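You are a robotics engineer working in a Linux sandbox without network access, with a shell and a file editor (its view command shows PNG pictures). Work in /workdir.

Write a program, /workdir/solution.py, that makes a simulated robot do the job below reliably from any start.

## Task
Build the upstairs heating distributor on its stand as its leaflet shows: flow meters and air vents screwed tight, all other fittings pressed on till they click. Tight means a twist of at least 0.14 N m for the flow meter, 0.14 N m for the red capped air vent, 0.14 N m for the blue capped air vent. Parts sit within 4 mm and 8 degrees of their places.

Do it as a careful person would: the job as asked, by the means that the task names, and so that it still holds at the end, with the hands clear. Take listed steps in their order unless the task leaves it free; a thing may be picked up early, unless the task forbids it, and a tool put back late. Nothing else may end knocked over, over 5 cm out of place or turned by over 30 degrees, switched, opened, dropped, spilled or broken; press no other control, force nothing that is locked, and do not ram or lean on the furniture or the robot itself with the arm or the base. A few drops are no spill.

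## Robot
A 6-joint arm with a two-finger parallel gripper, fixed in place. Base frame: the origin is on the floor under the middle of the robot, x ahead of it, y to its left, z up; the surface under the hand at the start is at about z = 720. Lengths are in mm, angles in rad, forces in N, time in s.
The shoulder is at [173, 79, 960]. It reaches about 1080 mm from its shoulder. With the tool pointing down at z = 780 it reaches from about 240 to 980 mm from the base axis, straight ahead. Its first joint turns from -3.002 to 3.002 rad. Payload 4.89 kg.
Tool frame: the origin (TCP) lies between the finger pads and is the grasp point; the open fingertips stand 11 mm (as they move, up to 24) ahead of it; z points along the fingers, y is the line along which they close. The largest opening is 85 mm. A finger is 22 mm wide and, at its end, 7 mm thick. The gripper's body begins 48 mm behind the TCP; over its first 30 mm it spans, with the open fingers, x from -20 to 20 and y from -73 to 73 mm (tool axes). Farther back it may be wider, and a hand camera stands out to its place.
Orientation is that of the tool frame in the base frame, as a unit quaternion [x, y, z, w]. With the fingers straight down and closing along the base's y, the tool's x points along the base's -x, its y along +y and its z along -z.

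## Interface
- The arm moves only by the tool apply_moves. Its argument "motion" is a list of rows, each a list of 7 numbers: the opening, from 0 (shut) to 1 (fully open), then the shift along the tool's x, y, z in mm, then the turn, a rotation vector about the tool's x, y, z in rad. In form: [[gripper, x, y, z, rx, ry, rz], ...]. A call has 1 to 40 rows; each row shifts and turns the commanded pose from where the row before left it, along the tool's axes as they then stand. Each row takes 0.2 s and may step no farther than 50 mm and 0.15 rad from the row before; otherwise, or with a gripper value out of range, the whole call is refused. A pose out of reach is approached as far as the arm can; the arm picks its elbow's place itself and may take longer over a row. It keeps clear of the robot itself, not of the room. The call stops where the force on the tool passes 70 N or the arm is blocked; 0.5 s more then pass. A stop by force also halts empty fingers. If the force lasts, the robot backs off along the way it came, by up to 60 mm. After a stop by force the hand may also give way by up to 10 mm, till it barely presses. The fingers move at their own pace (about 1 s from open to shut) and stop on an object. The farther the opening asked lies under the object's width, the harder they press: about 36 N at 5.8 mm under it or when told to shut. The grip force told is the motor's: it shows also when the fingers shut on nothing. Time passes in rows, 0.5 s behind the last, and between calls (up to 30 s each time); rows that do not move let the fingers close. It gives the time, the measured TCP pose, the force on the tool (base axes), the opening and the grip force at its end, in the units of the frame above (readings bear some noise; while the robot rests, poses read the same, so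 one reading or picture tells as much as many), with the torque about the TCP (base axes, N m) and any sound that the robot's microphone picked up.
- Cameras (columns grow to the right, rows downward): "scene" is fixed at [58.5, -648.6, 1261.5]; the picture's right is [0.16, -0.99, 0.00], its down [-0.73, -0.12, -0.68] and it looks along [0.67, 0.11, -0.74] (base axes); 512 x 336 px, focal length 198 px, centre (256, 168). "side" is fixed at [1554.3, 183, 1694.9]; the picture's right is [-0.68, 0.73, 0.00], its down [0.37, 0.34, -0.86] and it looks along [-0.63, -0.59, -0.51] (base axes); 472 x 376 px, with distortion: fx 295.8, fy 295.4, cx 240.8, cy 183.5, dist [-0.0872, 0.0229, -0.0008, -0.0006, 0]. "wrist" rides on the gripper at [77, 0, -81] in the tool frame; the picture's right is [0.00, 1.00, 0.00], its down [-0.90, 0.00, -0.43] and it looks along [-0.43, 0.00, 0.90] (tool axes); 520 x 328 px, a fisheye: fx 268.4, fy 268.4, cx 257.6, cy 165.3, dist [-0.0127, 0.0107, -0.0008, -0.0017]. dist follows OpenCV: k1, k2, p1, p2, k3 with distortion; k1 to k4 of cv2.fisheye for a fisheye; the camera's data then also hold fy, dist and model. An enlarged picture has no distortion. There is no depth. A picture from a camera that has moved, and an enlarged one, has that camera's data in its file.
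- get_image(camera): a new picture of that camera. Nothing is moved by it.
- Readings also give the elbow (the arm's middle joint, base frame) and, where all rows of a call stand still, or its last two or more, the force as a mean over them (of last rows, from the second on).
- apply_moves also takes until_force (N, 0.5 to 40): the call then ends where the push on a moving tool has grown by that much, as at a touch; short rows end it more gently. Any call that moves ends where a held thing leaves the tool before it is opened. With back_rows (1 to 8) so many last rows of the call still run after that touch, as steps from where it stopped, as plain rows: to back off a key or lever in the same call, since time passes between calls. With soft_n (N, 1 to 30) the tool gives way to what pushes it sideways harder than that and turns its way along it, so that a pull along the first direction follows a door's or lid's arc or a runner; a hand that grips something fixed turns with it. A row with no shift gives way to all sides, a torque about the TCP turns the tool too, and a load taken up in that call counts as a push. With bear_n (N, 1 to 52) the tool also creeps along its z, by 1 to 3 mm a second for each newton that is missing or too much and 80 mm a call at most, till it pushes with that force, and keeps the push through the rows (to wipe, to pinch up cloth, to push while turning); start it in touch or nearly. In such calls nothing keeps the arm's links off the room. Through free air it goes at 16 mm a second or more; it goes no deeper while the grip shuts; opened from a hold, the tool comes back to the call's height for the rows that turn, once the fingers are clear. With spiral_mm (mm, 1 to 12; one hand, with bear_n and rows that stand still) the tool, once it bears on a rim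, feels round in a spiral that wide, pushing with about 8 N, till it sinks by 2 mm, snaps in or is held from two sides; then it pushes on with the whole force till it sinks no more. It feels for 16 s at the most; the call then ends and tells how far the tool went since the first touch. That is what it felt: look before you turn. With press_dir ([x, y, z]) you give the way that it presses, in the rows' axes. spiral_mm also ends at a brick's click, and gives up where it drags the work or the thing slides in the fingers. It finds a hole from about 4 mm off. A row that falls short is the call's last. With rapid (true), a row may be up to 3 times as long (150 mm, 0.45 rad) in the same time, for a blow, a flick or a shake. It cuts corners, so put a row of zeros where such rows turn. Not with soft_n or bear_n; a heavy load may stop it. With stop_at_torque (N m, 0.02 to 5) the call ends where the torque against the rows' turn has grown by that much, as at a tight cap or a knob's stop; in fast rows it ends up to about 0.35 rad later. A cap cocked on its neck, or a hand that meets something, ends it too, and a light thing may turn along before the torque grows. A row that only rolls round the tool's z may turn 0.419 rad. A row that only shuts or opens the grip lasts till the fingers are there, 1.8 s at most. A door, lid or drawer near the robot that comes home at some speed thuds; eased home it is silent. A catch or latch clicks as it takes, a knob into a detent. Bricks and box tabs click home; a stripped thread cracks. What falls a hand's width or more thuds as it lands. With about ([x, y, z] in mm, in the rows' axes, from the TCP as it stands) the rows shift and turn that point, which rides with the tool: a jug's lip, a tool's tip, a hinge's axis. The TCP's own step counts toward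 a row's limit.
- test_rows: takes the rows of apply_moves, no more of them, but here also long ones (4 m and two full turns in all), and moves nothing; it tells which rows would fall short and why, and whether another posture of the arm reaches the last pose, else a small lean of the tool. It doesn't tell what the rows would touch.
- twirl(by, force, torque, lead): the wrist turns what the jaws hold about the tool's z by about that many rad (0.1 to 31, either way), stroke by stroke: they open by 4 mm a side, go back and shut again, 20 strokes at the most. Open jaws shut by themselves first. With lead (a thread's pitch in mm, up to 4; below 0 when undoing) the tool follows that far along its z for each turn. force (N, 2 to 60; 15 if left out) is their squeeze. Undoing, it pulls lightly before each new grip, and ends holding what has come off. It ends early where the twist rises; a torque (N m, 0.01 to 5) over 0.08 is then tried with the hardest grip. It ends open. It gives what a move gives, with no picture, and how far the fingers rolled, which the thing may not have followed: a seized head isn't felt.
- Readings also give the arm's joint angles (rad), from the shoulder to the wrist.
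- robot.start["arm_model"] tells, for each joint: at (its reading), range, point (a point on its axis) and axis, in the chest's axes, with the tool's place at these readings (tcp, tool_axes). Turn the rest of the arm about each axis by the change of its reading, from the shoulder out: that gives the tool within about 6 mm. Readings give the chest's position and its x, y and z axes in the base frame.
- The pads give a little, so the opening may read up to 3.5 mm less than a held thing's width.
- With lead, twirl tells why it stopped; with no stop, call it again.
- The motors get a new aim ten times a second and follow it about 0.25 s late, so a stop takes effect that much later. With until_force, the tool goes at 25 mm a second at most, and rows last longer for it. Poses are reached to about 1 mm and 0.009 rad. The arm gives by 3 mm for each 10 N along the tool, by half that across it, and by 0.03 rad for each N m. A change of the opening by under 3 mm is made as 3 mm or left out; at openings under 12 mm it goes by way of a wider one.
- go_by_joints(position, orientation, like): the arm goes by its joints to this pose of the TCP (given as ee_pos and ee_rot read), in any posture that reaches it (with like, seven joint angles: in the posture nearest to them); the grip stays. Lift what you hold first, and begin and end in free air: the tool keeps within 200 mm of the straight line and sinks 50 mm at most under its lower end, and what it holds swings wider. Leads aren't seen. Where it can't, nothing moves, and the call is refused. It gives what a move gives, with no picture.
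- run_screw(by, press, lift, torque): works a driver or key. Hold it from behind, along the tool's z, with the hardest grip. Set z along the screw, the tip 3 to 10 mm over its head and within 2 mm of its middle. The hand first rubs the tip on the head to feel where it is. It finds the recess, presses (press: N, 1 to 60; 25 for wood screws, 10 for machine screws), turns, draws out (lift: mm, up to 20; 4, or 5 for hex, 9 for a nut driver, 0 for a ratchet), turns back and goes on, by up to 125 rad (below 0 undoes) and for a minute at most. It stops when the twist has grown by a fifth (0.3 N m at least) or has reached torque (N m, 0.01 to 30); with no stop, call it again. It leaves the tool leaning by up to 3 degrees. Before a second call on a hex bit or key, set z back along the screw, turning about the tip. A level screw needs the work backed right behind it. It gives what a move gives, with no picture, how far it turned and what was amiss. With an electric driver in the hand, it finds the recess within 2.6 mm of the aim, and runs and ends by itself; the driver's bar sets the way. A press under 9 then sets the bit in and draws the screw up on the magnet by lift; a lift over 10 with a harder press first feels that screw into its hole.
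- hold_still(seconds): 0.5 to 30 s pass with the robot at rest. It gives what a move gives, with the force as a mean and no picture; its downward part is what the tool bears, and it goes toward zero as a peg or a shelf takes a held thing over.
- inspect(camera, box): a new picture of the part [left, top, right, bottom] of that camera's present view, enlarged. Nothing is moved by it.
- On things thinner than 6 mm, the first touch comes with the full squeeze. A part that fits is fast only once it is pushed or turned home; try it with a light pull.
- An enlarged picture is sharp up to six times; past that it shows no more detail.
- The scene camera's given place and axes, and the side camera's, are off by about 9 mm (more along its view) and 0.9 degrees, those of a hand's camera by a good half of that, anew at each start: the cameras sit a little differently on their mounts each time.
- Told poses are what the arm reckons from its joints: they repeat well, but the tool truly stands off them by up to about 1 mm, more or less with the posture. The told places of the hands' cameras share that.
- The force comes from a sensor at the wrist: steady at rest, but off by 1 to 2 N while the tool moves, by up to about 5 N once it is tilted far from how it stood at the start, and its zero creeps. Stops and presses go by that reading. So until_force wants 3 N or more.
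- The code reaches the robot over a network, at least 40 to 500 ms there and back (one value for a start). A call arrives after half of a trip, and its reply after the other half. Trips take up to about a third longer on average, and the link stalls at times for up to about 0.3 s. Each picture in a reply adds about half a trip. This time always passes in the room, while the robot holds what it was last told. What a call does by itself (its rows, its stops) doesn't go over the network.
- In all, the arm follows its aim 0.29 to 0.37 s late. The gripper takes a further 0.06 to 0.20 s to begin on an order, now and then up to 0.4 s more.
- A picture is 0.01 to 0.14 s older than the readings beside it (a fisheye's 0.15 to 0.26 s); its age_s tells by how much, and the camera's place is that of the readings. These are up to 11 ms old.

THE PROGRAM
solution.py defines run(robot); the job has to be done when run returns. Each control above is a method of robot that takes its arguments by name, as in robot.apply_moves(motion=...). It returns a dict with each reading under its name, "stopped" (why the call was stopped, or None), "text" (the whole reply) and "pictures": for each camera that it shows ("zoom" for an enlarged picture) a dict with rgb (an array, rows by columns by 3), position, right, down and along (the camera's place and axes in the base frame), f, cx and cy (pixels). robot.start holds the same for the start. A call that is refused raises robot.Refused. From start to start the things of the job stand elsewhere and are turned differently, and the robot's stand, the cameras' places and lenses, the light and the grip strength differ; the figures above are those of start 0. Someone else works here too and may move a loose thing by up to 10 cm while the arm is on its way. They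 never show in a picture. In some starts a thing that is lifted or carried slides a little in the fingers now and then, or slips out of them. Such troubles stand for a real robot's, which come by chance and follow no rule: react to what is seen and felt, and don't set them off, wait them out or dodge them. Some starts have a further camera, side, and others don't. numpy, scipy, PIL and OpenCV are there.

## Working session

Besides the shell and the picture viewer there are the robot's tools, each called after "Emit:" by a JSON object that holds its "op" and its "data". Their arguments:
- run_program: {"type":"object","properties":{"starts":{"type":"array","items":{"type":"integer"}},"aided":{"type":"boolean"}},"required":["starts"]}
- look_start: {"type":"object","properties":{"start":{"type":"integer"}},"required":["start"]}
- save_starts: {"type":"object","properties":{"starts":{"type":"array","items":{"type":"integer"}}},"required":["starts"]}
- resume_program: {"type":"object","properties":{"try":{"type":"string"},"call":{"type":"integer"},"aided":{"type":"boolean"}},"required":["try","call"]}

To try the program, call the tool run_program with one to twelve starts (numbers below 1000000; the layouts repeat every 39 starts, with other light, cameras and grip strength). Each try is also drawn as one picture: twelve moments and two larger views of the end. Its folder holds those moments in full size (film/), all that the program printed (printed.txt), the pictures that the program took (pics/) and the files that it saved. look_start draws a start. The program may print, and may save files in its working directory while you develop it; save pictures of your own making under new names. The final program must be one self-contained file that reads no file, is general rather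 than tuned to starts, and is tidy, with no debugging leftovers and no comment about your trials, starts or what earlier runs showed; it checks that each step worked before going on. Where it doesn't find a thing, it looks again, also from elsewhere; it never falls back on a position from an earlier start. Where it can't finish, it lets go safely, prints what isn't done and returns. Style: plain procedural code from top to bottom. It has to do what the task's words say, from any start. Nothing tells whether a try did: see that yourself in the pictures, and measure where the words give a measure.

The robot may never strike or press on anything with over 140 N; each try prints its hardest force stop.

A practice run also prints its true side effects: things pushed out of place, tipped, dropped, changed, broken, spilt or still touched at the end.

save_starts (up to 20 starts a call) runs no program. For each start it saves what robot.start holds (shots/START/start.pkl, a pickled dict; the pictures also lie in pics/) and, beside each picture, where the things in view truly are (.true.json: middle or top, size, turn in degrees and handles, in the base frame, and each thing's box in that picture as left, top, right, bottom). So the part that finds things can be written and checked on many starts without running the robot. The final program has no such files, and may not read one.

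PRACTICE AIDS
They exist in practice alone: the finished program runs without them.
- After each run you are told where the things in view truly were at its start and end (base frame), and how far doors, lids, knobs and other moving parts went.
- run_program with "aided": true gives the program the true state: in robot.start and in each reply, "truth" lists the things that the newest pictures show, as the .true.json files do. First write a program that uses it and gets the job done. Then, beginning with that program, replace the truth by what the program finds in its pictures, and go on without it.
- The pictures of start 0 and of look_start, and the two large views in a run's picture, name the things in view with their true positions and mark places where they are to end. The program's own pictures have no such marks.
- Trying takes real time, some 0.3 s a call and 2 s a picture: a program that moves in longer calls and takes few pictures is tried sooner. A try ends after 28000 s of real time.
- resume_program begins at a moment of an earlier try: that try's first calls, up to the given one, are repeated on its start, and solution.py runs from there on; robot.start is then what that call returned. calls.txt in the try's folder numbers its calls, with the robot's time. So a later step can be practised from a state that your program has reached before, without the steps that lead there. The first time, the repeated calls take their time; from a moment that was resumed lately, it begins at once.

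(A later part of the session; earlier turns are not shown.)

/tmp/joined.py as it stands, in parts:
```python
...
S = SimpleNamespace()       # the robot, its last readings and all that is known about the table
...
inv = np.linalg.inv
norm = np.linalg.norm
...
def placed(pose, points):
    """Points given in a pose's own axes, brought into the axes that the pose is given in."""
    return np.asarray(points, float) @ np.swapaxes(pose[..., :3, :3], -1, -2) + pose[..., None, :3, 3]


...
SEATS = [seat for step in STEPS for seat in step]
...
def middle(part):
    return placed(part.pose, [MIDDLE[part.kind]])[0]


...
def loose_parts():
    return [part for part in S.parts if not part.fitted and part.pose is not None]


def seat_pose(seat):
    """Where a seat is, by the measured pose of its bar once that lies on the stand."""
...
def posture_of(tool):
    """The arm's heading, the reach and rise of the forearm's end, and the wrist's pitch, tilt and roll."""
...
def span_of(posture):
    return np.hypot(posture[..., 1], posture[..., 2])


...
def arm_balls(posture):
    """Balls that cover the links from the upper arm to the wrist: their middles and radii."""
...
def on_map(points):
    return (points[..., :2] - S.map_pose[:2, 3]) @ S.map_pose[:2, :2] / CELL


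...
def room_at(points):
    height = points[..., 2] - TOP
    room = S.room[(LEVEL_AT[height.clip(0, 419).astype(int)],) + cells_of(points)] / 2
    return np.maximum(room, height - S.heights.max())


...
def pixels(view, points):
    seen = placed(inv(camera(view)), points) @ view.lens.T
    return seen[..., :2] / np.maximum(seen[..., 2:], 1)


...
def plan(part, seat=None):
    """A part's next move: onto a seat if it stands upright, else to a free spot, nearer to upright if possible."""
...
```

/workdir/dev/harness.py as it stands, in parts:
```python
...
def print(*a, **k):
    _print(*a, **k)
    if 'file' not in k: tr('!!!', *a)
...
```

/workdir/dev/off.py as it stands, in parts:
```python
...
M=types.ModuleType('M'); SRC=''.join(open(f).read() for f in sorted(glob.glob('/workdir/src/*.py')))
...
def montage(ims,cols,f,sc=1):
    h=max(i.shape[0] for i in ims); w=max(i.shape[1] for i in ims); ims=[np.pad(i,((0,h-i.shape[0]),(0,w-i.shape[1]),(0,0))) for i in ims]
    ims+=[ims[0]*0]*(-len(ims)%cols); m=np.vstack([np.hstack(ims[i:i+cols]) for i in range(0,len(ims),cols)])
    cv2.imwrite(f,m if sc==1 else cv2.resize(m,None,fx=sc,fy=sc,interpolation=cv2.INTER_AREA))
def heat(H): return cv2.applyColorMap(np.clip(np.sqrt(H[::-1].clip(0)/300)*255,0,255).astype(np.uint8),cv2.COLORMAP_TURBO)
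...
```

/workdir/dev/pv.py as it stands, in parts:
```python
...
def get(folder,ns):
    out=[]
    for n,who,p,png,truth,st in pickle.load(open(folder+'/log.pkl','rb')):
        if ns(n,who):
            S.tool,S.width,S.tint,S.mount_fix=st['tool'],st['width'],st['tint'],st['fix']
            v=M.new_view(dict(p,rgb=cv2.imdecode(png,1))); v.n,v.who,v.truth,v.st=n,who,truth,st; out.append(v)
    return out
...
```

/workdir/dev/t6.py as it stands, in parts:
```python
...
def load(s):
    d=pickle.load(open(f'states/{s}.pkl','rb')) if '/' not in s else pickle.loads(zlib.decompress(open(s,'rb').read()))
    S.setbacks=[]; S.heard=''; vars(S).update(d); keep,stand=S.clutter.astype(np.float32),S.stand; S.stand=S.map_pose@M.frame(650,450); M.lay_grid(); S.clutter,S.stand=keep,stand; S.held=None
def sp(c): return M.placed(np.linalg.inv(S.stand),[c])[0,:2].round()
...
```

```bash
cd /workdir; cat src/g_work.py; cat dev/harness.py dev/build.py
```

```text
# ------------------------------------------------------------------------------------------------------ handling

THREAD_PITCH, THREAD_TURN, TIGHT = 2, 18.5, .2      # mm, rad from the first bite to the stop, N m


def take(move, view):
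    """Comes down over a part, shuts the fingers on it and lifts it."""
    part, grasp = move.part, move.grasp
    S.opening = grasp.width + grasp.spare
    travel(backed_off(part.pose @ grasp.pose, STANDOFF))
    confirm(part, [view, picture(165 if family(part.kind) == 'bar' else 130)])
    goal = part.pose @ grasp.pose
    move_freely(np.array([backed_off(goal, STANDOFF - 10)]))
    if lower(goal, 7, 3) > 2.5:
        raise RuntimeError(f'a finger met something beside the {part.kind}')
    grip(grasp.width - 8)
    if not grasp.width - 4.5 < S.width < grasp.width + 2.5:
        grip(max(S.width + 8, grasp.width + grasp.spare))
        raise RuntimeError(f'the fingers did not shut on the {part.kind} as they should')
    missed = (inv(S.tool) @ goal)[:3, 3]
    S.held, S.hold = part, frame(missed[0], 0, missed[2]) @ inv(grasp.pose)
    back_off(STANDOFF)


def let_go(pose):
    """Opens the fingers and leaves the load at a pose."""
    S.held.pose, S.held = pose, None
    grip(S.width + 10)


def bring(goal):
    """Carries the load over a pose and tells where the tool has to go to put it there."""
    travel(backed_off(goal @ inv(S.hold), 45 if family(S.held.kind) == 'bar' else 30))
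    S.heard = ''
    return goal @ inv(S.hold)


def set_down(pose):
    """Puts the load down on the table."""
    lower(bring(pose), 4, 6, 5)
    let_go(pose)
    back_off(STANDOFF)


def lay_in(bar, seat):
    """Lowers a bar into its cradles. Where a collar catches on a cradle, it tries again a little farther along."""
    goal = bring(seat)
    for along in (0, 1.6, -1.6, 3.2, -3.2, 0):
        shifted = frame(*along * seat[:3, 0]) @ goal
        if S.reply['stopped']:
            back_off(15)
            move_freely(backed_off(shifted, [(S.aim - goal)[:3, 3] @ way_up(goal)]))
        if lower(shifted, 10, 10, 12) < 3.5:
            break
    let_go(seat)
    back_off(STANDOFF)
    bar.fitted = measure_bar(bar, seat)
    if not bar.fitted:
        raise RuntimeError(f'the {bar.kind} does not lie right in its cradles')


def feel_in(force):
    """Lets the load feel round on its stud till it sinks, then pushes it on. Tells whether it sank."""
    follow(np.array([S.aim] * 3), bear_n=force, spiral_mm=5, press_dir=(-UP @ S.aim[:3, :3]).tolist())
    return 'sank' in (S.reply['stopped'] or '')


def clicked():
    return max(S.heard.rfind('snap'), S.heard.rfind('click')) > S.heard.rfind('pop')


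def press_on(part, seat):
    """Presses the load onto its seat till it clicks."""
    goal = bring(seat)
    if part.kind != 'clip':
        lower(goal, 4, 15, 3)
        if not feel_in(20) and not clicked():
            raise RuntimeError(f'the {part.kind} did not find its stud')
        goal[:2, 3] = backed_off(S.tool, (goal - S.tool)[2, 3] / way_up(goal)[2])[:2, 3]
    for force in (22, 32):
        if not clicked():
            if S.reply['stopped']:
                back_off(3)
            lower(goal, force, 6, force / 3 + 4)
    if not clicked():
        raise RuntimeError(f'the {part.kind} did not click')
    part.fitted = True
    let_go(seat)
    back_off(STANDOFF)


def screw_on(part, seat):
    """Sets the load on its thread and turns it till it is tight."""
    goal = bring(seat)
    if lower(goal, 4, 15) > 9 and not feel_in(10):
        raise RuntimeError(f'the {part.kind} did not find its thread')
    S.held, part.pose, part.last_seen, rolled = None, None, seat[:3, 3], 0
    for by in (3, 31, 31, 31):
        note(S.robot.twirl(by=by, force=15, torque=TIGHT, lead=THREAD_PITCH))
        S.opening, rolled = S.width, rolled + S.reply['fingers rolled']
        if 'torque asked for' in (S.reply['stopped'] or ''):
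            part.pose, part.fitted = seat, True
            back_off(STANDOFF)
            return
        height = goal[2, 3] + max(THREAD_TURN - rolled, 0) * THREAD_PITCH / (2 * np.pi)
        S.opening = max(S.width, PINCHES[family(part.kind)][0][1] + 9)
        move_freely(np.array([S.aim, backed_off(S.aim, height - S.aim[2, 3])]))
    raise RuntimeError(f'the {part.kind} did not get tight')


def carry_out(move, view):
    kind = family(move.part.kind)
    take(move, view)
    if not move.final:
        set_down(move.goal)
    else:
        (lay_in if kind == 'bar' else screw_on if kind in SCREWED else press_on)(move.part, move.goal)


def move_part(part, seat, move):
    """Looks at a part, plans its move anew from what is seen, and makes it. Tells whether there was a way."""
    view = recheck(part, part.pose @ move.grasp.pose if move else None)
    move = view and plan(part, seat)
    if move:
        carry_out(move, view)
    return bool(move) or not view


def recover():
    """Gets the hand clear after a setback, and puts what it holds back where it was taken."""
    back_off(STANDOFF)
    if S.held:
        set_down(S.held.pose)


def advance(kind, seat):
    """Does the next thing that it takes to get a part of a kind onto a seat."""
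    lost = [part for part in S.parts if part.pose is None and (part.kind == kind or part.last_seen is not None)]
    loose = [part for part in loose_parts() if part.kind == kind]
    if lost and (lost[0].last_seen is not None or not loose):
        search(lost[0])
        lost[0].last_seen = lost[0].last_seen if lost[0].kind == kind and not loose else None
        return
    options = [(part, plan(part, seat)) for part in loose]
    part, move = min(options, key=lambda option: option[1].cost if option[1] else np.inf)
    if not move_part(part, seat, move):
        for other in sorted(loose_parts(), key=lambda other: norm(middle(other) - middle(part)))[1:4]:
            move = norm(middle(other) - middle(part)) < 130 and plan(other)
            if move and move_part(other, None, move):
                break


def persist(action, done, attempts):
    """Repeats an action till it is done, recovering from each setback. Tells whether it got done."""
    for _ in range(attempts):
        try:
            if S.upset:
                recover()
                S.upset = False
            if done():
                return True
            action()
        except (RuntimeError, S.robot.Refused) as setback:
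            print(f'Setback: {setback}.')
            S.upset = True
            S.setbacks.append(S.heading_for)
    return done()


def clear_site():
    """Moves the loose fittings away that the distributor would hem in."""
    for part in loose_parts():
        persist(lambda: move_part(part, None, plan(part)), lambda: part.pose is None or not hemmed_in(part), 3)


def fill_seat(seat):
    kind, count = seat[0], sum(part.fitted for part in S.parts)
    return persist(lambda: advance(kind, seat_pose(seat)), lambda: sum(part.fitted for part in S.parts) > count, 14)


def assemble():
    for index, seat in enumerate(SEATS):
        if index < sum(part.fitted for part in S.parts):
            continue
        if any(seat is step[0] for step in STEPS):
            clear_site()
        if not fill_seat(seat):
            raise RuntimeError(f'a {seat[0]} could not be put on')


def run(robot):
    S.robot, S.held, S.opening, S.heard, S.upset, S.setbacks = robot, None, 85, '', False, []
    S.tint, S.mount_fix = None, np.eye(4)
    S.parts = [SimpleNamespace(kind=kind, pose=None, last_seen=None, fitted=False) for kind, _, _ in SEATS]
    note(robot.start)
    S.heading_for = S.tool
    try:
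        survey()
        assemble()
    except RuntimeError as trouble:
        print(f'Not done: {trouble}.')


# ===== dev harness
import pickle, base64, zlib, os, sys, traceback
np.set_printoptions(precision=1, suppress=True, linewidth=200)
LOG = []; TRACE = open('trace.txt', 'w')
def tr(*a): print(*a, file=TRACE, flush=True)
PLAIN = ('hardest press of base, trunk or arm so far','stops so far','t','ee_pos','ee_rot','ft_force','torque','width','finger_force','joint angles','elbow','chest position','chest axes','mean force',"joints allow a turn about the tool's z of")
class Spy:
    def __init__(s, robot): s.r, s.start, s.Refused, s.n = robot, robot.start, robot.Refused, OPT.get('call', 0)
    def __getattr__(s, name):
        def call(**kw):
            r = getattr(s.r, name)(**kw); s.n += 1
            who = [f.name for f in traceback.extract_stack()[:-1] if f.name not in ('follow','move_freely','call','run','_run','assemble','fill_seat','carry_out','wrapped','persist','<lambda>','advance','move_part') and f.filename.endswith('solution.py')]
            who = '/'.join(who[-3:])
            if 'truth' in r: S.truth = r['truth']
            if name == 'inspect':
                p = r['pictures']['zoom']
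                state = dict(tool=S.tool, width=S.width, held=S.held and S.held.kind, hold=getattr(S, 'hold', None), fix=S.mount_fix, tint=S.tint, stand=getattr(S, 'stand', None), parts=[(q.kind, q.pose, q.fitted) for q in S.parts])
                LOG.append((s.n, who, {k: v for k, v in p.items() if k != 'rgb'}, cv2.imencode('.png', np.ascontiguousarray(p['rgb'], np.uint8))[1], r.get('truth'), state))
                tr(s.n, who, 'picture', truth_of(S.held.kind, S.tool @ S.hold, True) if S.held else '')
            else:
                extra = ['STOP' if 'changed by as much' in l else l[:260] for l in r['text'].split('\n') if l.split(':')[0] not in PLAIN and l]
                tr(s.n, who, len(kw.get('motion', [])), {k: v for k, v in kw.items() if k not in ('motion', 'press_dir')} or '', 't', r['t'], r['ee_pos'], 'F', r['ft_force'], 'T', r['torque'], 'w', r['width'], *extra)
            return r
        return call
NAMES = {'clip':'saddle clip','meter':'flow meter','red vent':'red capped air vent','blue vent':'blue capped air vent','actuator':'valve actuator','red dial':'red dial thermometer','blue dial':'blue dial thermometer'}
def truth_of(kind, pose, tool=False):
    c = placed(pose, [MIDDLE[kind]])[0]
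    tt = [x for x in getattr(S, 'truth', []) if x['name'] == NAMES.get(kind, kind) or ('handle' in kind and 'handle' in x['name'] and kind.split()[0] in x['name'])]
    if not tt: return f'{kind}: no truth'
    x = min(tt, key=lambda x: norm(c - x['centre'])); e = x['centre'] - c
    ax = pose[:3, 2] if abs(pose[2, 2]) < .7 else pose[:3, 0]
    return f"{kind}: truth-belief {e @ S.tool[:3, :3] if tool else e} yaw {x['yaw']} vs {np.degrees(np.arctan2(ax[1], ax[0])):.0f} tilt {x['tilt']} vs {np.degrees(np.arccos(pose[2, 2].clip(-1, 1))):.0f}"
def wrap(name, after=None, before=None):
    f = globals()[name]
    def wrapped(*a, **k):
        if before: before(*a)
        r = f(*a, **k)
        if after: after(r, *a)
        return r
    globals()[name] = wrapped
def state():
    d = {k: v for k, v in vars(S).items() if k not in ('robot', 'room', 'heights', 'grid', 'reply', 'truth', 'filled', 'views')}
    d['clutter'] = S.clutter.round().astype(np.uint16)
    return zlib.compress(pickle.dumps(d))
def checkpoint(*a): open(f'state_{S.robot.n:04d}.bin', 'wb').write(state()); tr('=== checkpoint', S.robot.n, a[0][0] if a else '', 'cpu', round(time.process_time()), 'wall', round(time.time() - T0))
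wrap('fill_seat', before=checkpoint)
wrap('recheck', after=lambda r, part, *a: tr('   recheck', r is not None, truth_of(part.kind, part.pose) if part.pose is not None else None))
wrap('measure_bar', after=lambda r, bar, seat: bar.pose is not None and tr('   bar', r, (inv(S.stand) @ bar.pose)[:3, 3], truth_of(bar.kind, bar.pose)))
wrap('search', after=lambda r, part: tr('!!! search', part.kind, part.pose is not None and (placed(inv(S.stand), [middle(part)])[0], truth_of(part.kind, part.pose))))
wrap('lower', after=lambda r, *a: tr('   above', round(r, 1)))
wrap('carry_out', before=lambda m, view: tr('--- move', m.part.kind, 'final' if m.final else 'to spot', 'cost', round(m.cost, 1), 'w', m.grasp.width, m.grasp.spare, 'swing', round(m.grasp.swing / DEG), 'from', placed(inv(S.stand), [middle(m.part)])[0], 'to', (inv(S.stand) @ m.goal)[:3, 3]))
_print = print
def print(*a, **k):
    _print(*a, **k)
    if 'file' not in k: tr('!!!', *a)
_run = run; T0 = time.time()
def run(robot):
    spy = Spy(robot)
    try:
        if 'state' in OPT:
            d = pickle.loads(zlib.decompress(base64.b64decode(OPT['state']))); vars(S).update(d); S.robot = spy
            keep, stand = S.clutter.astype(np.float32), S.stand; S.stand = S.map_pose @ frame(650, 450); lay_grid(); S.clutter, S.stand = keep, stand
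            note(robot.start, S.aim)
            exec(OPT.get('code', 'assemble()'), globals())
        else:
            exec(OPT.get('pre', ''), globals())
            _run(spy)
    except (Exception, SystemExit):
        print(traceback.format_exc()[-900:])
    finally:
        pickle.dump(LOG, open('log.pkl', 'wb'))
        print('filled', sum(p.fitted for p in S.parts), 't', S.reply['t'], 'cpu', round(time.process_time()), 'wall', round(time.time() - T0))
# build.py [final] [state=FILE] [pre=CODE] [code=CODE]
import sys,glob,base64,re
src=''.join(open(f).read() for f in sorted(glob.glob('/workdir/src/*.py')))
if 'final' not in sys.argv:
    opt=dict(a.split('=',1) for a in sys.argv[1:])
    if 'state' in opt:
        opt['call']=int(re.search(r'state_(\d+)',opt['state']).group(1)); opt['state']=base64.b64encode(open(opt['state'],'rb').read()).decode()
    src+='\nOPT = '+repr(opt)+'\n'+open('/workdir/dev/harness.py').read()
compile(src,'solution.py','exec'); open('/workdir/solution.py','w').write(src); print(len(src.splitlines()),'lines')
```

```bash
cd /workdir; cat dev/t6.py dev/tv.py dev/tt.py dev/pv.py dev/off.py dev/ed.py dev/t7.py; ls runs | tail -30; ls runs/019_start3 | head -50; ls states
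```

```text
# offline planning test on saved survey states: t6.py N...
import sys; sys.path.insert(0,'dev')
from off import *
import zlib
cv2.setNumThreads(1)
def load(s):
    d=pickle.load(open(f'states/{s}.pkl','rb')) if '/' not in s else pickle.loads(zlib.decompress(open(s,'rb').read()))
    S.setbacks=[]; S.heard=''; vars(S).update(d); keep,stand=S.clutter.astype(np.float32),S.stand; S.stand=S.map_pose@M.frame(650,450); M.lay_grid(); S.clutter,S.stand=keep,stand; S.held=None
def sp(c): return M.placed(np.linalg.inv(S.stand),[c])[0,:2].round()
class Fake:
    t=0
    def apply_moves(s,motion,**kw):
        T=S.aim.copy()
        for r in motion:
            assert np.linalg.norm(r[1:4])<50 and np.linalg.norm(r[4:])<.15,r
            D=np.eye(4); D[:3,3]=r[1:4]; D[:3,:3]=Rot.from_rotvec(r[4:]).as_matrix(); T=T@D
        s.t+=.2*len(motion)+.7
        return dict(ee_pos=T[:3,3],ee_rot=Rot.from_matrix(T[:3,:3]).as_quat(),width=S.opening+(8 if S.held else 0),stopped=None,text='')
def do(m):
    p,g=m.part,m.grasp; txt=f" {p.kind[:5]}{'>' if not m.final else '='}{m.cost:.0f}"+('' if m.final or m.goal[2,2]>.9 else 'L')
    try:
        M.look_at(M.middle(p),300 if 'bar' in p.kind else 200,100,p.pose@g.pose); S.opening=g.width+g.spare
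        M.travel(M.backed_off(p.pose@g.pose,M.STANDOFF)); S.held,S.hold=p,np.linalg.inv(g.pose); S.width=g.width; S.opening=g.width-8
        M.travel(M.backed_off(m.goal@g.pose,45 if 'bar' in p.kind else 30))
    except RuntimeError as e: txt+=' !!'+str(e)
    if m.final and M.family(p.kind) in M.SCREWED:
        M.map_room(p); c=M.clearance(m.goal@g.pose@M.frame(yaw=M.ALL_ROUND),g.width+14); c=c[c>-90].min()
        if c<-1.5: txt+=f'(twirl {c:.0f})'
    S.held=None; p.pose=m.goal; p.fitted=m.final; S.aim=S.tool=M.backed_off(m.goal@g.pose,M.STANDOFF)
    return txt
def dry():
    S.robot=Fake(); S.opening=85; M.picture=lambda half: None; M.bare_table=lambda v,g: np.zeros(g.shape[:2],bool); out=''; n=0; t=time.time()
    for step in M.STEPS:
        for p in M.loose_parts():
            if M.hemmed_in(p):
                m=M.plan(p); out+=' RESCUE'+(do(m) if m else f' {p.kind} {sp(M.middle(p))} NO PLAN'); n+=1
        for seat in step:
            kind=seat[0]; txt=''; worst=0
            for k in range(5):
                loose=[p for p in M.loose_parts() if p.kind==kind]; moves=[M.plan(p,M.seat_pose(seat)) for p in loose]
                if not any(moves):
                    p=[p for p in S.parts if p.kind==kind and not p.fitted][0]; worst=99
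                    txt+=f' {kind} NO PLAN '+str(None if p.pose is None else (sp(M.middle(p)),np.linalg.norm((M.middle(p)-M.SHOULDER)[:2]).round())); p.pose=M.seat_pose(seat); p.fitted=True; break
                m=min(filter(None,moves),key=lambda m:m.cost); txt+=do(m); n+=1; worst=max(worst,m.cost-(0 if m.final else 10 if m.goal[2,2]>.9 else 28))
                if m.final: break
            if worst>18 or k>2 or '!' in txt or '(' in txt or '-v' in sys.argv: out+=' |'+txt
    print(n,'moves; travel %.0f cpu %.0f'%(S.robot.t,time.time()-t),out,flush=True)
if __name__=='__main__':
    for s in sys.argv[1:]:
        if s[0]!='-': load(s); print(s,end=': '); dry()
# compact trace: tv.py folder [from] [to]
import sys,re
a=int(sys.argv[2]) if len(sys.argv)>2 else 0; b=int(sys.argv[3]) if len(sys.argv)>3 else 1e9; n=0; out=''
for l in open(sys.argv[1]+'/trace.txt'):
    l=re.sub(r' +',' ',l.rstrip()); m=re.match(r'(\d+) (\S+)',l)
    if m: n=int(m[1])
    if not a<=n<=b: continue
    l=re.sub(r' hardest press of base, trunk or arm so far: \d+ N| stops so far: \d+','',l).replace('stopped in row 3: it sank and bears again, or is held from two sides; the commanded pose is now the measured one','SANK').replace('truth-belief ','').replace('[ ','[').replace(' ]',']')
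    if l.startswith('==='): out+='\n='+l[14:].split(' cpu')[0]
    elif l.startswith('---'): out+=f'\n  {n} '+re.sub(r' -?[\d.]+\]',']',l[9:]).replace('cost ','c').replace('swing ','sw')
    elif l.startswith('!!!'): out+=f'\n  {n} '+l
    elif l.startswith(' recheck'): out+=(f' | rc{n} '+('' if 'True' in l else 'FALSE ')+(l.split(':')[-1] if 'truth' not in l else '')) if ('False' in l or '-v' in sys.argv) else ''
    elif l.startswith(' above'): out+=' ^'+l[7:]
    elif l.startswith(' bar'): out+='\n '+l[:4]+l[4:9]+l[l.index('['):].split(' yaw')[0]
    elif m:
        if 'bring/picture' in l and 'no truth' not in l: out+=' | hand'+l.split(':')[-1].replace(' vs ','/')
        if 'take/grip' in l: out+=' w'+l.split(' w ')[1]
        if 'heard' in l: out+=' '+l[l.index('heard'):][:40]
        if 'left' in l.split(' w ')[-1] : out+=f' [{n} {m[2]} LEFT]'
        if 'lead' in l: out+=f'\n     {n} twirl z'+re.search(r'([\d.]+)\] F',l)[1]+l.split(' w ')[1][:230]
        if 'spiral' in l: out+=' spiral'+l.split(' w ')[1].replace('the tool went since the first touch:','')
print(out)
# raw trace lines: tt.py 019s9 from to
import sys,re
f='runs/'+sys.argv[1].replace('s','_start'); n=0
for a,b in zip(sys.argv[2::2],sys.argv[3::2]):
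  for l in open(f+'/trace.txt'):
    l=re.sub(r' +',' ',l.rstrip()); m=re.match(r'(\d+) (\S+)',l)
    if m: n=int(m[1])
    if int(a)<=n<=int(b):
        l=re.sub(r' hardest press of base, trunk or arm so far: \d+ N| stops so far: \d+','',l).replace('; the commanded pose is now the measured one','').replace('the tool went since the first touch','went').replace('it sank and bears again, or is held from two sides','SANK').replace("'",'').replace('until_force','uf').replace('truth-belief','')
        print(re.sub(r' T \[.*?\]','',l)[:300] if '-T' not in sys.argv else l[:300])
  print()
# picture viewer: pv.py folder:call,call ...  [-o overlay] [-p paints] [c=cols] [s=scale]
import sys; sys.path.insert(0,'dev')
from off import *
def get(folder,ns):
    out=[]
    for n,who,p,png,truth,st in pickle.load(open(folder+'/log.pkl','rb')):
        if ns(n,who):
            S.tool,S.width,S.tint,S.mount_fix=st['tool'],st['width'],st['tint'],st['fix']
            v=M.new_view(dict(p,rgb=cv2.imdecode(png,1))); v.n,v.who,v.truth,v.st=n,who,truth,st; out.append(v)
    return out
def restore(v):
    st=v.st; S.mount_fix,S.stand,S.tint,S.tool,S.held=st['fix'],st['stand'],st['tint'],st['tool'],None
    S.parts=[types.SimpleNamespace(kind=k,pose=p,fitted=f) for k,p,f in st['parts']]
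if __name__=='__main__':
    ims=[]; o=dict(a.split('=') for a in sys.argv[1:] if '=' in a)
    for a in sys.argv[1:]:
        if ':' not in a: continue
        f,ns=a.split(':'); ns=[int(x) for x in ns.split(',')]
        for v in get('runs/'+f.replace('s','_start'),lambda n,w:n in ns):
            restore(v); im=v.rgb[...,::-1].copy()
            if '-o' in sys.argv:
                overlay(v,M.known_solids(),im)
                if v.st['held']: overlay(v,M.solids_of(M.SHAPES[v.st['held']],v.tool@v.st['hold']),im,(255,0,255))
            cv2.putText(im,f'{f}:{v.n}',(5,20),0,.7,(255,255,0),2); ims.append(im)
            if '-p' in sys.argv: ims.append(paintim(v))
    montage(ims,int(o.get('c',3)),'view/a.png',float(o.get('s',1)))
# offline helpers: load the source parts as one module
import sys,glob,types,pickle,time,numpy as np,cv2
from scipy.spatial.transform import Rotation as Rot
np.set_printoptions(precision=2,suppress=True,linewidth=200)
M=types.ModuleType('M'); SRC=''.join(open(f).read() for f in sorted(glob.glob('/workdir/src/*.py')))
open('/tmp/joined.py','w').write(SRC); exec(compile(SRC,'/tmp/joined.py','exec'),M.__dict__); S=M.S
NAMES={'saddle clip':'clip','flow meter':'meter','red capped air vent':'red vent','blue capped air vent':'blue vent','valve actuator':'actuator','flow bar':'flow bar','return bar':'return bar','red dial thermometer':'red dial','blue dial thermometer':'blue dial'}
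def overlay(view,solids,im=None,col=(0,255,255)):
    im=view.rgb[...,::-1].copy() if im is None else im
    for c,p in solids:
        cv2.polylines(im,[cv2.convexHull(np.round(M.pixels(view,c)*16).clip(-9e4,9e4).astype(np.int32))],True,col,1,cv2.LINE_AA,4)
    return im
PAL=np.array([[0,160,0],[0,0,255],[255,60,0],[0,180,255],[255,255,255],[130,130,130],[120,0,120],[0,0,0]],float)
def paintim(view): return np.clip(view.paints.astype(float)/100@PAL,0,255).astype(np.uint8)
def montage(ims,cols,f,sc=1):
    h=max(i.shape[0] for i in ims); w=max(i.shape[1] for i in ims); ims=[np.pad(i,((0,h-i.shape[0]),(0,w-i.shape[1]),(0,0))) for i in ims]
    ims+=[ims[0]*0]*(-len(ims)%cols); m=np.vstack([np.hstack(ims[i:i+cols]) for i in range(0,len(ims),cols)])
    cv2.imwrite(f,m if sc==1 else cv2.resize(m,None,fx=sc,fy=sc,interpolation=cv2.INTER_AREA))
def heat(H): return cv2.applyColorMap(np.clip(np.sqrt(H[::-1].clip(0)/300)*255,0,255).astype(np.uint8),cv2.COLORMAP_TURBO)
def views_of(folder):
    "all logged pictures of a run as views, with call number, caller, truth and state"
    out=[]
    for n,who,p,png,truth,st in pickle.load(open(folder+'/log.pkl','rb')):
        S.tool,S.width,S.tint,S.mount_fix=st['tool'],st['width'],st['tint'],st['fix']
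        v=M.new_view(dict(p,rgb=cv2.imdecode(png,1))); v.n,v.who,v.truth,v.st=n,who,truth,st; out.append(v)
    return out
def sub(f,a,b):
    f='/workdir/src/'+f; s=open(f).read(); assert a in s,(f,a); open(f,'w').write(s.replace(a,b,1))
def swap(f,name,new):
    "replaces a top-level function"
    import re
    f='/workdir/src/'+f; s=open(f).read(); m=re.search(r'^def '+name+r'\(.*?(?=^\S|\Z)',s,re.S|re.M); m2=re.search(r'^def '+name+r'\([^\n]*\n(?:(?:[ ][^\n]*)?\n)*',s,re.M)
    assert m2,name; old=m2[0]; tail=old[len(old.rstrip('\n')):]; open(f,'w').write(s.replace(old,(new.strip('\n')+tail) if new else '',1))
# survey vision on logged runs: t7.py folder...   (saves the state for planning tests)
import sys; sys.path.insert(0,'dev')
from off import *
import os
cv2.setNumThreads(1)
def kind_of(name):
    if 'handle' in name: return name.split()[0]+' handle'
    return NAMES[name]
def survey(folder):
    V=views_of(folder); S.tint=None; S.mount_fix=np.eye(4); S.held=None; S.stand=None; T={}; Q=[]; E=[]
    for v in V:
        v.paints=M.paints_of(v.rgb,v.lens[0,0]/(v.told[2,3]-720))
        if 'find_stand' in v.who and S.stand is None: S.stand=M.spot_stand(v); first=v is V[0]
        if 'scan' in v.who or 'find_stand' in v.who:
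            for x in v.truth or []: T[x['name'],tuple(x['centre'])]=x
    T=list(T.values()); V=[v for v in V if 'scan' in v.who][:19]; res=M.calibrate(V)
    S.stand=M.fit([M.evidence(v,M.STAND,S.stand,[],25) for v in V[-5:]],M.STAND,S.stand,2,.1)[0]
    S.parts=[types.SimpleNamespace(kind=k,pose=None,last_seen=None,fitted=False) for st in M.STEPS for k,_,_ in st]
    M.lay_grid(); M.map_clutter(V); D=[]; sf=M.spot_fittings; M.spot_fittings=lambda v:D.extend(sf(v)); t=time.time(); M.spot_missing(V); M.spot_fittings=sf
    fb=[x for x in T if x['name']=='flow bar'][0]; e=np.linalg.inv(M.frame(*fb['centre'][:2],720,np.radians(fb['yaw']))@M.frame(34,150))@S.stand
    sp=lambda c:M.placed(np.linalg.inv(S.stand),[c])[0,:2].round()
    print(folder,first,'calib %.2f'%res,'stand',e[:2,3],'%.2f'%np.degrees(e[1,0]),'base',sp(M.SHOULDER),'t %.0f'%(time.time()-t),len(T))
    for p in S.parts:
        if p.pose is None: print('   MISSING',p.kind); continue
        c=M.middle(p); m=[m for m in D if m.pose is p.pose]; tt=[x for x in T if x['name'] in NAMES and kind_of(x['name'])==p.kind or 'handle' in x['name'] and kind_of(x['name'])==p.kind]
        if not tt: Q.append((p.kind[0]+p.kind.split()[1][0],sp(c).tolist(),round(p.pose[2,2]),round(sum(m[0].quality),2))); continue
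        x=min(tt,key=lambda x:np.linalg.norm(c[:2]-x['centre'][:2])); ax=p.pose[:3,2] if x['tilt']>45 else p.pose[:3,0]
        dy=(np.degrees(np.arctan2(ax[1],ax[0]))-x['yaw']+180)%360-180; dy=(dy+90)%180-90 if p.kind=='clip' else 0 if 'dial' in p.kind else dy
        tilt=np.degrees(np.arccos(p.pose[2,2].clip(-1,1)))
        E.append((np.linalg.norm((c-x['centre'])[:2]),abs(dy)))
        if np.linalg.norm(c-x['centre'])>4.5 or abs(dy)>8 or abs(tilt-x['tilt'])>10 or (m and sum(m[0].quality)<1.2):
            print(f"   {p.kind:12s} at {sp(c)} err {(c-x['centre']).round(1)} yaw {dy:.0f} tilt {tilt:.0f}/{x['tilt']}",(round(m[0].score),np.array(m[0].quality)) if m else '')
    for m in D:
        if not any(p.pose is m.pose for p in S.parts) and sum(m.quality)>1.45: print('   unused',m.kind,sp(M.middle(m)),round(m.score),np.array(m.quality))
    pickle.dump([(m.kind,sp(M.middle(m)),m.score,m.quality,any(p.pose is m.pose for p in S.parts),m.pose[2,2]) for m in D],open('states/D'+folder.split('start')[-1]+'.pkl','wb'))
    print('   median err',np.median(E,0),Q)
    S.aim=S.tool=V[-1].tool; S.truth=T
    os.makedirs('states',exist_ok=True); pickle.dump({k:v for k,v in vars(S).items() if k not in('room','heights','grid')},open('states/'+folder.split('start')[-1]+'.pkl','wb'))
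if __name__=='__main__':
    for f in sys.argv[1:]: survey(f)
014_start4
014_start5
014_start6
014_start7
014_start8
014_start9
015_start0
015_start3
015_start6
015_start9
016_start3
017_start0
017_start2
017_start3
017_start4
017_start6
017_start9
018_start0
019_start0
019_start13
019_start2
019_start3
019_start8
019_start9
020_start0
020_start18
020_start2
020_start4
020_start8
021_start13
calls.txt
film
film.png
log.pkl
pics
printed.txt
solution.py
state_0043.bin
state_0059.bin
state_0075.bin
state_0087.bin
state_0099.bin
state_0111.bin
state_0123.bin
state_0150.bin
state_0191.bin
state_0284.bin
state_0348.bin
state_0413.bin
state_0452.bin
state_0493.bin
state_0520.bin
state_0545.bin
state_0582.bin
state_0622.bin
state_0663.bin
trace.txt
0.pkl
1.pkl
10.pkl
11.pkl
2.pkl
3.pkl
4.pkl
5.pkl
6.pkl
8.pkl
9.pkl
D0.pkl
D1.pkl
D10.pkl
D11.pkl
D2.pkl
D3.pkl
D4.pkl
D5.pkl
D6.pkl
D8.pkl
D9.pkl
```

```bash
cd /workdir; python dev/tt.py 019s3 292 316; grep -n -i -E "lean|blocked|hardest" runs/019_start3/*.txt | head -20
```

```text
292 take/back_off 5 t 1006.2 [830.0, -8.6, 811.2] F [-0.4, 0.2, -0.9] w 26.1
293 set_down/bring/travel 8 t 1008.9 [816.1, -23.0, 781.6] F [0.1, 0.0, -0.1] w 26.1
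294 set_down/lower 12 {uf: 4} t 1012.3 [816.4, -23.0, 751.5] F [-0.5, 0.7, 0.3] w 26.1 STOP
 above -0.1
295 set_down/let_go/grip 1 t 1013.7 [816.4, -23.0, 751.5] F [-0.7, 0.6, 0.4] w 36.3
296 set_down/back_off 5 t 1015.7 [816.3, -22.9, 811.6] F [-0.4, 0.5, -0.9] w 36.3
297 recheck/look_at/travel 25 t 1022.9 [826.1, -35.5, 831.4] F [-0.5, 0.5, -0.3] w 85.0
298 recheck/look_at/picture picture
 recheck True meter:  [0.2 0.8 0. ] yaw 25.0 vs -59 tilt 91 vs 90
--- move meter to spot cost 12.5 w 26 16 swing 60 from [461.6 87.4 13. ] to [460. 90. 0.]
299 take/travel 5 t 1026.5 [823.6, -30.9, 807.9] F [0.4, 0.7, -0.6] w 41.7
300 take/picture picture
301 take 1 t 1028.7 [823.7, -30.7, 797.7] F [0.5, 0.8, 0.3] w 41.7
302 take/lower 9 {uf: 7} t 1032.1 [823.1, -30.2, 748.7] F [0.4, 1.0, 0.2] w 41.7
 above 0.1
303 take/grip 1 t 1034.6 [823.1, -30.2, 748.9] F [0.6, 1.0, 0.1] w 25.7
304 take/back_off 5 t 1036.6 [823.0, -30.3, 808.6] F [0.5, 0.7, -1.5] w 25.7
305 set_down/bring/travel 21 t 1041.9 [806.6, -21.4, 779.7] F [-0.4, -0.3, 0.5] w 25.7
306 set_down/lower 12 {uf: 4} t 1046.2 [808.1, -21.2, 765.4] F [-0.2, -0.1, -0.1] w 25.7 the forearm leant on something, up to 81 N stopped in row 12: the arm was blocked (forearm on something outside)
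 above 15.6
307 set_down/let_go/grip 1 t 1047.8 [808.1, -21.3, 765.5] F [-0.3, -0.5, 0.3] w 35.5
308 set_down/back_off 5 t 1049.8 [807.6, -21.2, 825.5] F [-0.3, -0.2, 0.0] w 35.5
309 recheck/look_at/travel 40 t 1060.0 [841.1, -32.5, 850.8] F [-0.5, 0.7, -0.3] w 85.0
310 recheck/look_at/travel 3 t 1061.6 [837.7, -31.3, 847.1] F [-0.5, 0.5, -0.4] w 85.0
311 recheck/look_at/picture picture
 recheck True meter:  [0.5 1. 0. ] yaw -4.0 vs 139 tilt 91 vs 90
--- move meter to spot cost 30.3 w 26 16 swing 90 from [456.3 136.2 13. ] to [382.3 91.1 13. ]
312 take/travel 32 t 1070.6 [791.4, -4.0, 811.0] F [-0.1, 0.4, -0.7] w 41.7
313 take/picture picture
314 take 1 t 1073.0 [791.2, -4.5, 801.0] F [-0.2, 0.7, 0.0] w 41.7
315 take/lower 9 {uf: 7} t 1076.4 [791.4, -4.6, 751.0] F [-0.6, 0.6, 0.3] w 41.7
 above -0.0
316 take/grip 1 t 1078.8 [791.4, -4.7, 751.3] F [-0.8, 0.5, 0.5] w 26.1

runs/019_start3/trace.txt:401:306 set_down/lower 12 {'until_force': 4} t 1046.2 [808.1, -21.2, 765.4] F [-0.2, -0.1, -0.1] T [0.01, 0.07, -0.05] w 25.7 the forearm leant on something, up to 81 N hardest press of base, trunk or arm so far: 80 N stops so far: 1 stopped in row 12: the arm was blocked (forearm on something outside); the commanded pose is now the measured one
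runs/019_start3/trace.txt:403:307 set_down/let_go/grip 1  t 1047.8 [808.1, -21.3, 765.5] F [-0.3, -0.5, 0.3] T [0.04, 0.06, 0.0] w 35.5 hardest press of base, trunk or arm so far: 80 N stops so far: 1
runs/019_start3/trace.txt:404:308 set_down/back_off 5  t 1049.8 [807.6, -21.2, 825.5] F [-0.3, -0.2, 0.0] T [0.0, 0.04, -0.02] w 35.5 hardest press of base, trunk or arm so far: 80 N stops so far: 1
runs/019_start3/trace.txt:405:309 recheck/look_at/travel 40  t 1060.0 [841.1, -32.5, 850.8] F [-0.5, 0.7, -0.3] T [-0.09, -0.07, 0.01] w 85.0 hardest press of base, trunk or arm so far: 80 N stops so far: 1
runs/019_start3/trace.txt:406:310 recheck/look_at/travel 3  t 1061.6 [837.7, -31.3, 847.1] F [-0.5, 0.5, -0.4] T [-0.03, -0.05, 0.02] w 85.0 hardest press of base, trunk or arm so far: 80 N stops so far: 1
runs/019_start3/trace.txt:410:312 take/travel 32  t 1070.6 [791.4, -4.0, 811.0] F [-0.1, 0.4, -0.7] T [-0.05, -0.01, 0.0] w 41.7 hardest press of base, trunk or arm so far: 80 N stops so far: 1
runs/019_start3/trace.txt:412:314 take 1  t 1073.0 [791.2, -4.5, 801.0] F [-0.2, 0.7, 0.0] T [-0.1, -0.03, 0.02] w 41.7 hardest press of base, trunk or arm so far: 80 N stops so far: 1
runs/019_start3/trace.txt:413:315 take/lower 9 {'until_force': 7} t 1076.4 [791.4, -4.6, 751.0] F [-0.6, 0.6, 0.3] T [-0.08, -0.08, 0.01] w 41.7 hardest press of base, trunk or arm so far: 80 N stops so far: 1
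runs/019_start3/trace.txt:415:316 take/grip 1  t 1078.8 [791.4, -4.7, 751.3] F [-0.8, 0.5, 0.5] T [-0.07, -0.1, 0.01] w 26.1 hardest press of base, trunk or arm so far: 80 N stops so far: 1
runs/019_start3/trace.txt:416:317 take/back_off 5  t 1080.8 [790.9, -4.5, 811.0] F [-0.3, 0.4, -0.8] T [-0.06, -0.03, -0.01] w 26.1 hardest press of base, trunk or arm so far: 80 N stops so far: 1
runs/019_start3/trace.txt:417:318 set_down/bring/travel 2  t 1082.3 [748.9, -70.5, 781.2] F [-0.2, 0.6, -0.6] T [-0.08, -0.02, 0.0] w 26.1 hardest press of base, trunk or arm so far: 80 N stops so far: 1
runs/019_start3/trace.txt:418:319 set_down/lower 12 {'until_force': 4} t 1085.4 [749.3, -70.3, 751.4] F [-0.1, 0.6, 0.3] T [-0.06, -0.03, -0.01] w 26.1 hardest press of base, trunk or arm so far: 80 N stops so far: 1 STOP
runs/019_start3/trace.txt:420:320 set_down/let_go/grip 1  t 1086.8 [749.3, -70.3, 751.4] F [-0.1, 0.4, 0.2] T [-0.04, -0.02, 0.0] w 36.3 hardest press of base, trunk or arm so far: 80 N stops so far: 1
runs/019_start3/trace.txt:421:321 set_down/back_off 5  t 1088.8 [749.1, -70.1, 811.6] F [-0.6, 0.4, -0.6] T [-0.04, -0.08, -0.02] w 36.3 hardest press of base, trunk or arm so far: 80 N stops so far: 1
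runs/019_start3/trace.txt:422:322 recheck/look_at/travel 23  t 1095.6 [736.8, -58.5, 831.8] F [-0.2, 0.2, -0.2] T [-0.02, -0.03, 0.0] w 84.6 hardest press of base, trunk or arm so far: 80 N stops so far: 1
runs/019_start3/trace.txt:426:324 take/travel 4  t 1099.0 [740.1, -65.2, 808.5] F [-0.3, 0.0, 0.4] T [0.03, 0.04, -0.02] w 42.1 hardest press of base, trunk or arm so far: 80 N stops so far: 1
runs/019_start3/trace.txt:428:326 take 1  t 1101.3 [740.2, -65.3, 799.2] F [-0.5, -0.2, 0.6] T [0.04, 0.01, -0.01] w 42.1 hardest press of base, trunk or arm so far: 80 N stops so far: 1
runs/019_start3/trace.txt:429:327 take/lower 9 {'until_force': 7} t 1104.7 [739.9, -65.2, 748.6] F [-0.4, 0.0, 1.0] T [0.05, 0.04, -0.01] w 42.1 hardest press of base, trunk or arm so far: 80 N stops so far: 1
runs/019_start3/trace.txt:431:328 take/grip 1  t 1107.1 [739.8, -65.2, 748.6] F [-0.6, 0.0, 1.1] T [0.03, 0.02, -0.01] w 25.7 hardest press of base, trunk or arm so far: 80 N stops so far: 1
runs/019_start3/trace.txt:432:329 take/back_off 5  t 1109.1 [739.8, -65.1, 808.5] F [-0.7, 0.3, -0.4] T [-0.05, -0.04, -0.03] w 25.7 hardest press of base, trunk or arm so far: 80 N stops so far: 1
```

```bash
cd /workdir; sed -n 304,308p runs/019_start3/calls.txt | cut -c1-400; cat > /tmp/a.py <<'E'
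import sys; sys.path.insert(0,'dev')
from t6 import *
from pv import get,restore
V=get('runs/019_start3',lambda n,w:n in(300,))
load('runs/019_start3/state_0284.bin'); v=V[0]; 
S.parts2=S.parts
for p,(k,pose,f) in zip(S.parts,v.st['parts']): p.pose,p.fitted=pose,f
part=min([p for p in M.loose_parts() if p.kind=='meter'],key=lambda p:np.linalg.norm(M.middle(p)[:2]-(823,-30)))
S.aim=S.tool=v.tool
m=M.plan(part,M.seat_pose(M.SEATS[10])); T=m.goal@m.grasp.pose; print(m.cost,T[:3,3],T[:3,2])
po=M.posture_of(T); print(po, M.span_of(po))
for dz in (0,15.6):
    T2=T.copy(); T2[2,3]+=dz
    l,r=M.arm_balls(M.posture_of(T2)); g=M.room_at(l)-r
    for a,b,c in zip(l,r,g):
        if c<45: print(dz,M.placed(np.linalg.inv(S.stand),[a])[0].round(),b,c)
print('base',sp(M.SHOULDER))
H=S.heights; im=heat(H); 
l,r=M.arm_balls(M.posture_of(T))
for a,b in zip(l,r):
    u=M.on_map(a); cv2.circle(im,(int(u[0]),H.shape[0]-1-int(u[1])),int(b/2.5),(255,255,255),1)
cv2.imwrite('view/a.png',cv2.resize(im,None,fx=2,fy=2,interpolation=cv2.INTER_NEAREST))
E
python /tmp/a.py
```

```text
304 1036.6 s apply_moves
305 1041.9 s apply_moves
306 1046.2 s apply_moves
307 1047.8 s apply_moves
308 1049.8 s apply_moves
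12.510533378775575 [806.29 -21.27 750.  ] [ 0.75 -0.43 -0.5 ]
[  -0.09  501.3  -173.37   -1.     -0.37   -2.91] 530.4341163765448
0 [395. 372.  67.] 48 28.5
15.6 [395. 372.  82.] 48 28.5
base [-57. 647.]
```

View /workdir/view/a.png

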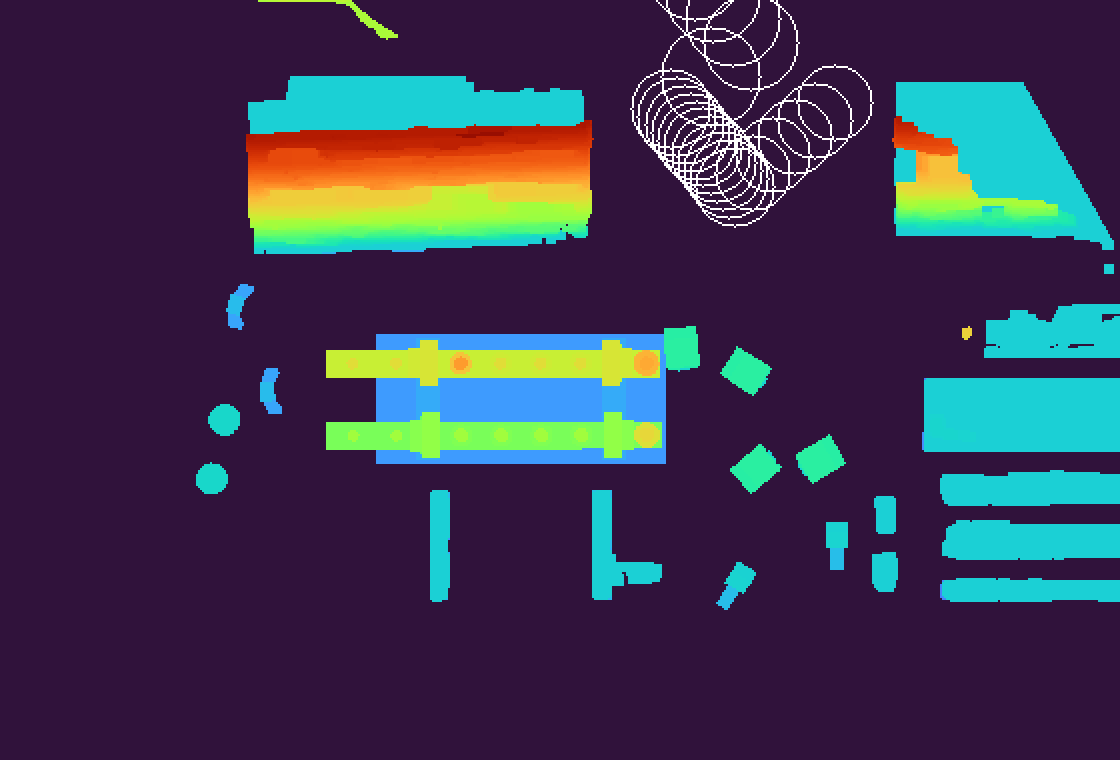

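```bash
cd /workdir; ls runs/019_start3/film | head -40; cat > /tmp/a.py <<'E'
import sys; sys.path.insert(0,'dev')
from t6 import *
from pv import get,restore
V=get('runs/019_start3',lambda n,w:'scan' in w)
load('runs/019_start3/state_0284.bin')
P=M.placed(S.stand,[(395,372,0)])
ims=[]
for v in V:
    u=M.pixels(v,P)[0]
    if (u>0).all() and (u<v.rgb.shape[1::-1]).all():
        im=v.rgb[...,::-1].copy(); cv2.circle(im,tuple(u.astype(int)),8,(0,0,255),2); ims.append(im); print(v.n)
montage(ims[:2],2,'view/a.png',.7)
E
python /tmp/a.py
```

```text
00_0s.png
01_46s.png
02_128s.png
03_183s.png
04_293s.png
05_473s.png
06_798s.png
07_1154s.png
08_1479s.png
09_1746s.png
10_2147s.png
11_2465s.png
21
23
25
27
29
```

View /workdir/view/a.png

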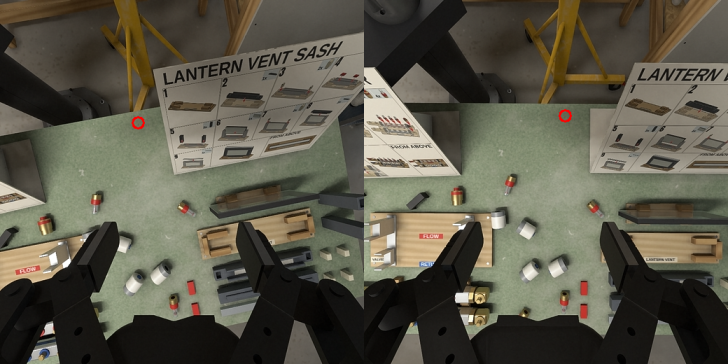

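```bash
cd /workdir; for s in 0 3 9 13 2 8; do echo "== $s"; grep -E "left the tool|!!! search|!!! Setback" runs/019_start$s/trace.txt | sed -E 's/ T \[[^]]*\]//; s/hardest press.*stops so far: [0-9]+//; s/; the commanded.*//; s/truth-belief.*//' | cut -c1-170 | uniq -c | head -24; done
```

```text
== 0
     14 !!! Setback: the camera gets no close view.
== 3
      1 159 set_down/bring/travel 12  t 495.2 [547.2, -209.4, 781.4] F [0.0, 0.2, -0.1] w 21.8 stopped in row 11: the held thing left the tool
      1 !!! Setback: the red vent left the fingers.
      1 !!! search red vent (array([ 96.7, 133.9,  15. ]), 'red vent: 
      1 !!! Setback: the meter did not find its thread.
      1 240 screw_on/bring/travel 10  t 784.9 [586.4, -148.8, 832.1] F [-0.3, 0.7, -0.7] w 16.4 stopped in row 1: the held thing left the tool
      1 !!! Setback: the meter left the fingers.
      1 !!! search meter (array([163.2, 185.7,  13. ]), 'meter: 
      1 381 screw_on/bring/travel 13  t 1325.8 [712.6, -160.2, 951.3] F [0.0, 0.7, -0.3] w 18.3 heard: thud  stopped in row 5: the held thing left the tool
      1 !!! Setback: the meter left the fingers.
      1 !!! search meter (array([361.5, 100.2,  29. ]), 'meter: 
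      1 394 take/back_off 5  t 1358.1 [743.1, -91.5, 824.4] F [-0.5, 1.2, -0.3] w 15.6  stopped in row 5: the held thing left the tool
      1 !!! Setback: the meter left the fingers.
      1 !!! search meter (array([362.1, 106.3,  29. ]), 'meter: 
      1 !!! Setback: the actuator did not find its stud.
     14 !!! Setback: row 1 steps farther than a row can; nothing moved.
== 9
      1 167 take/back_off 5  t 409.5 [445.8, -693.3, 811.8] F [-1.3, 0.3, 0.7] w 22.4 stopped in row 5: the held thing left the tool
      1 !!! Setback: the blue vent left the fingers.
      1 !!! search blue vent (array([-383.3, -134. ,   15. ]), 'blue vent: 
      1 !!! Setback: the meter is no longer where it was.
      1 !!! search meter (array([ 239.9, -196. ,   13. ]), 'meter: 
      1 398 press_on/bring/travel 11  t 1517.0 [641.8, -452.3, 884.4] F [-0.7, -0.5, 0.2] w 31.6 heard: thud stopped in row 8: the held thing left the tool
      1 !!! Setback: the actuator left the fingers.
      1 !!! search actuator (array([  42.9, -234.7,   20. ]), 'actuator: 
      1 !!! Setback: the actuator did not find its stud.
      2 !!! Setback: the arm fell short (None).
      1 !!! Setback: the blue handle did not click.
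      1 !!! Setback: the blue handle did not find its stud.
      2 !!! Setback: the red handle did not click.
      5 !!! Setback: row 1 steps farther than a row can; nothing moved.
== 13
      1 !!! Setback: the clip is no longer where it was.
      1 !!! Setback: a finger met something beside the clip.
      2 !!! Setback: the actuator did not find its stud.
      4 !!! Setback: a finger met something beside the actuator.
== 2
      3 !!! Setback: row 1 steps farther than a row can; nothing moved.
      1 !!! Setback: the actuator is no longer where it was.
      1 !!! Setback: the actuator did not find its stud.
      1 !!! Setback: the arm fell short (None).
      2 !!! Setback: the blue handle did not click.
      1 !!! Setback: the blue handle did not find its stud.
      1 !!! Setback: the red handle did not click.
== 8
      1 !!! Setback: the clip did not click.
      1 !!! Setback: the actuator did not find its stud.
      1 !!! Setback: the actuator is no longer where it was.
     13 !!! Setback: the arm fell short (None).
```

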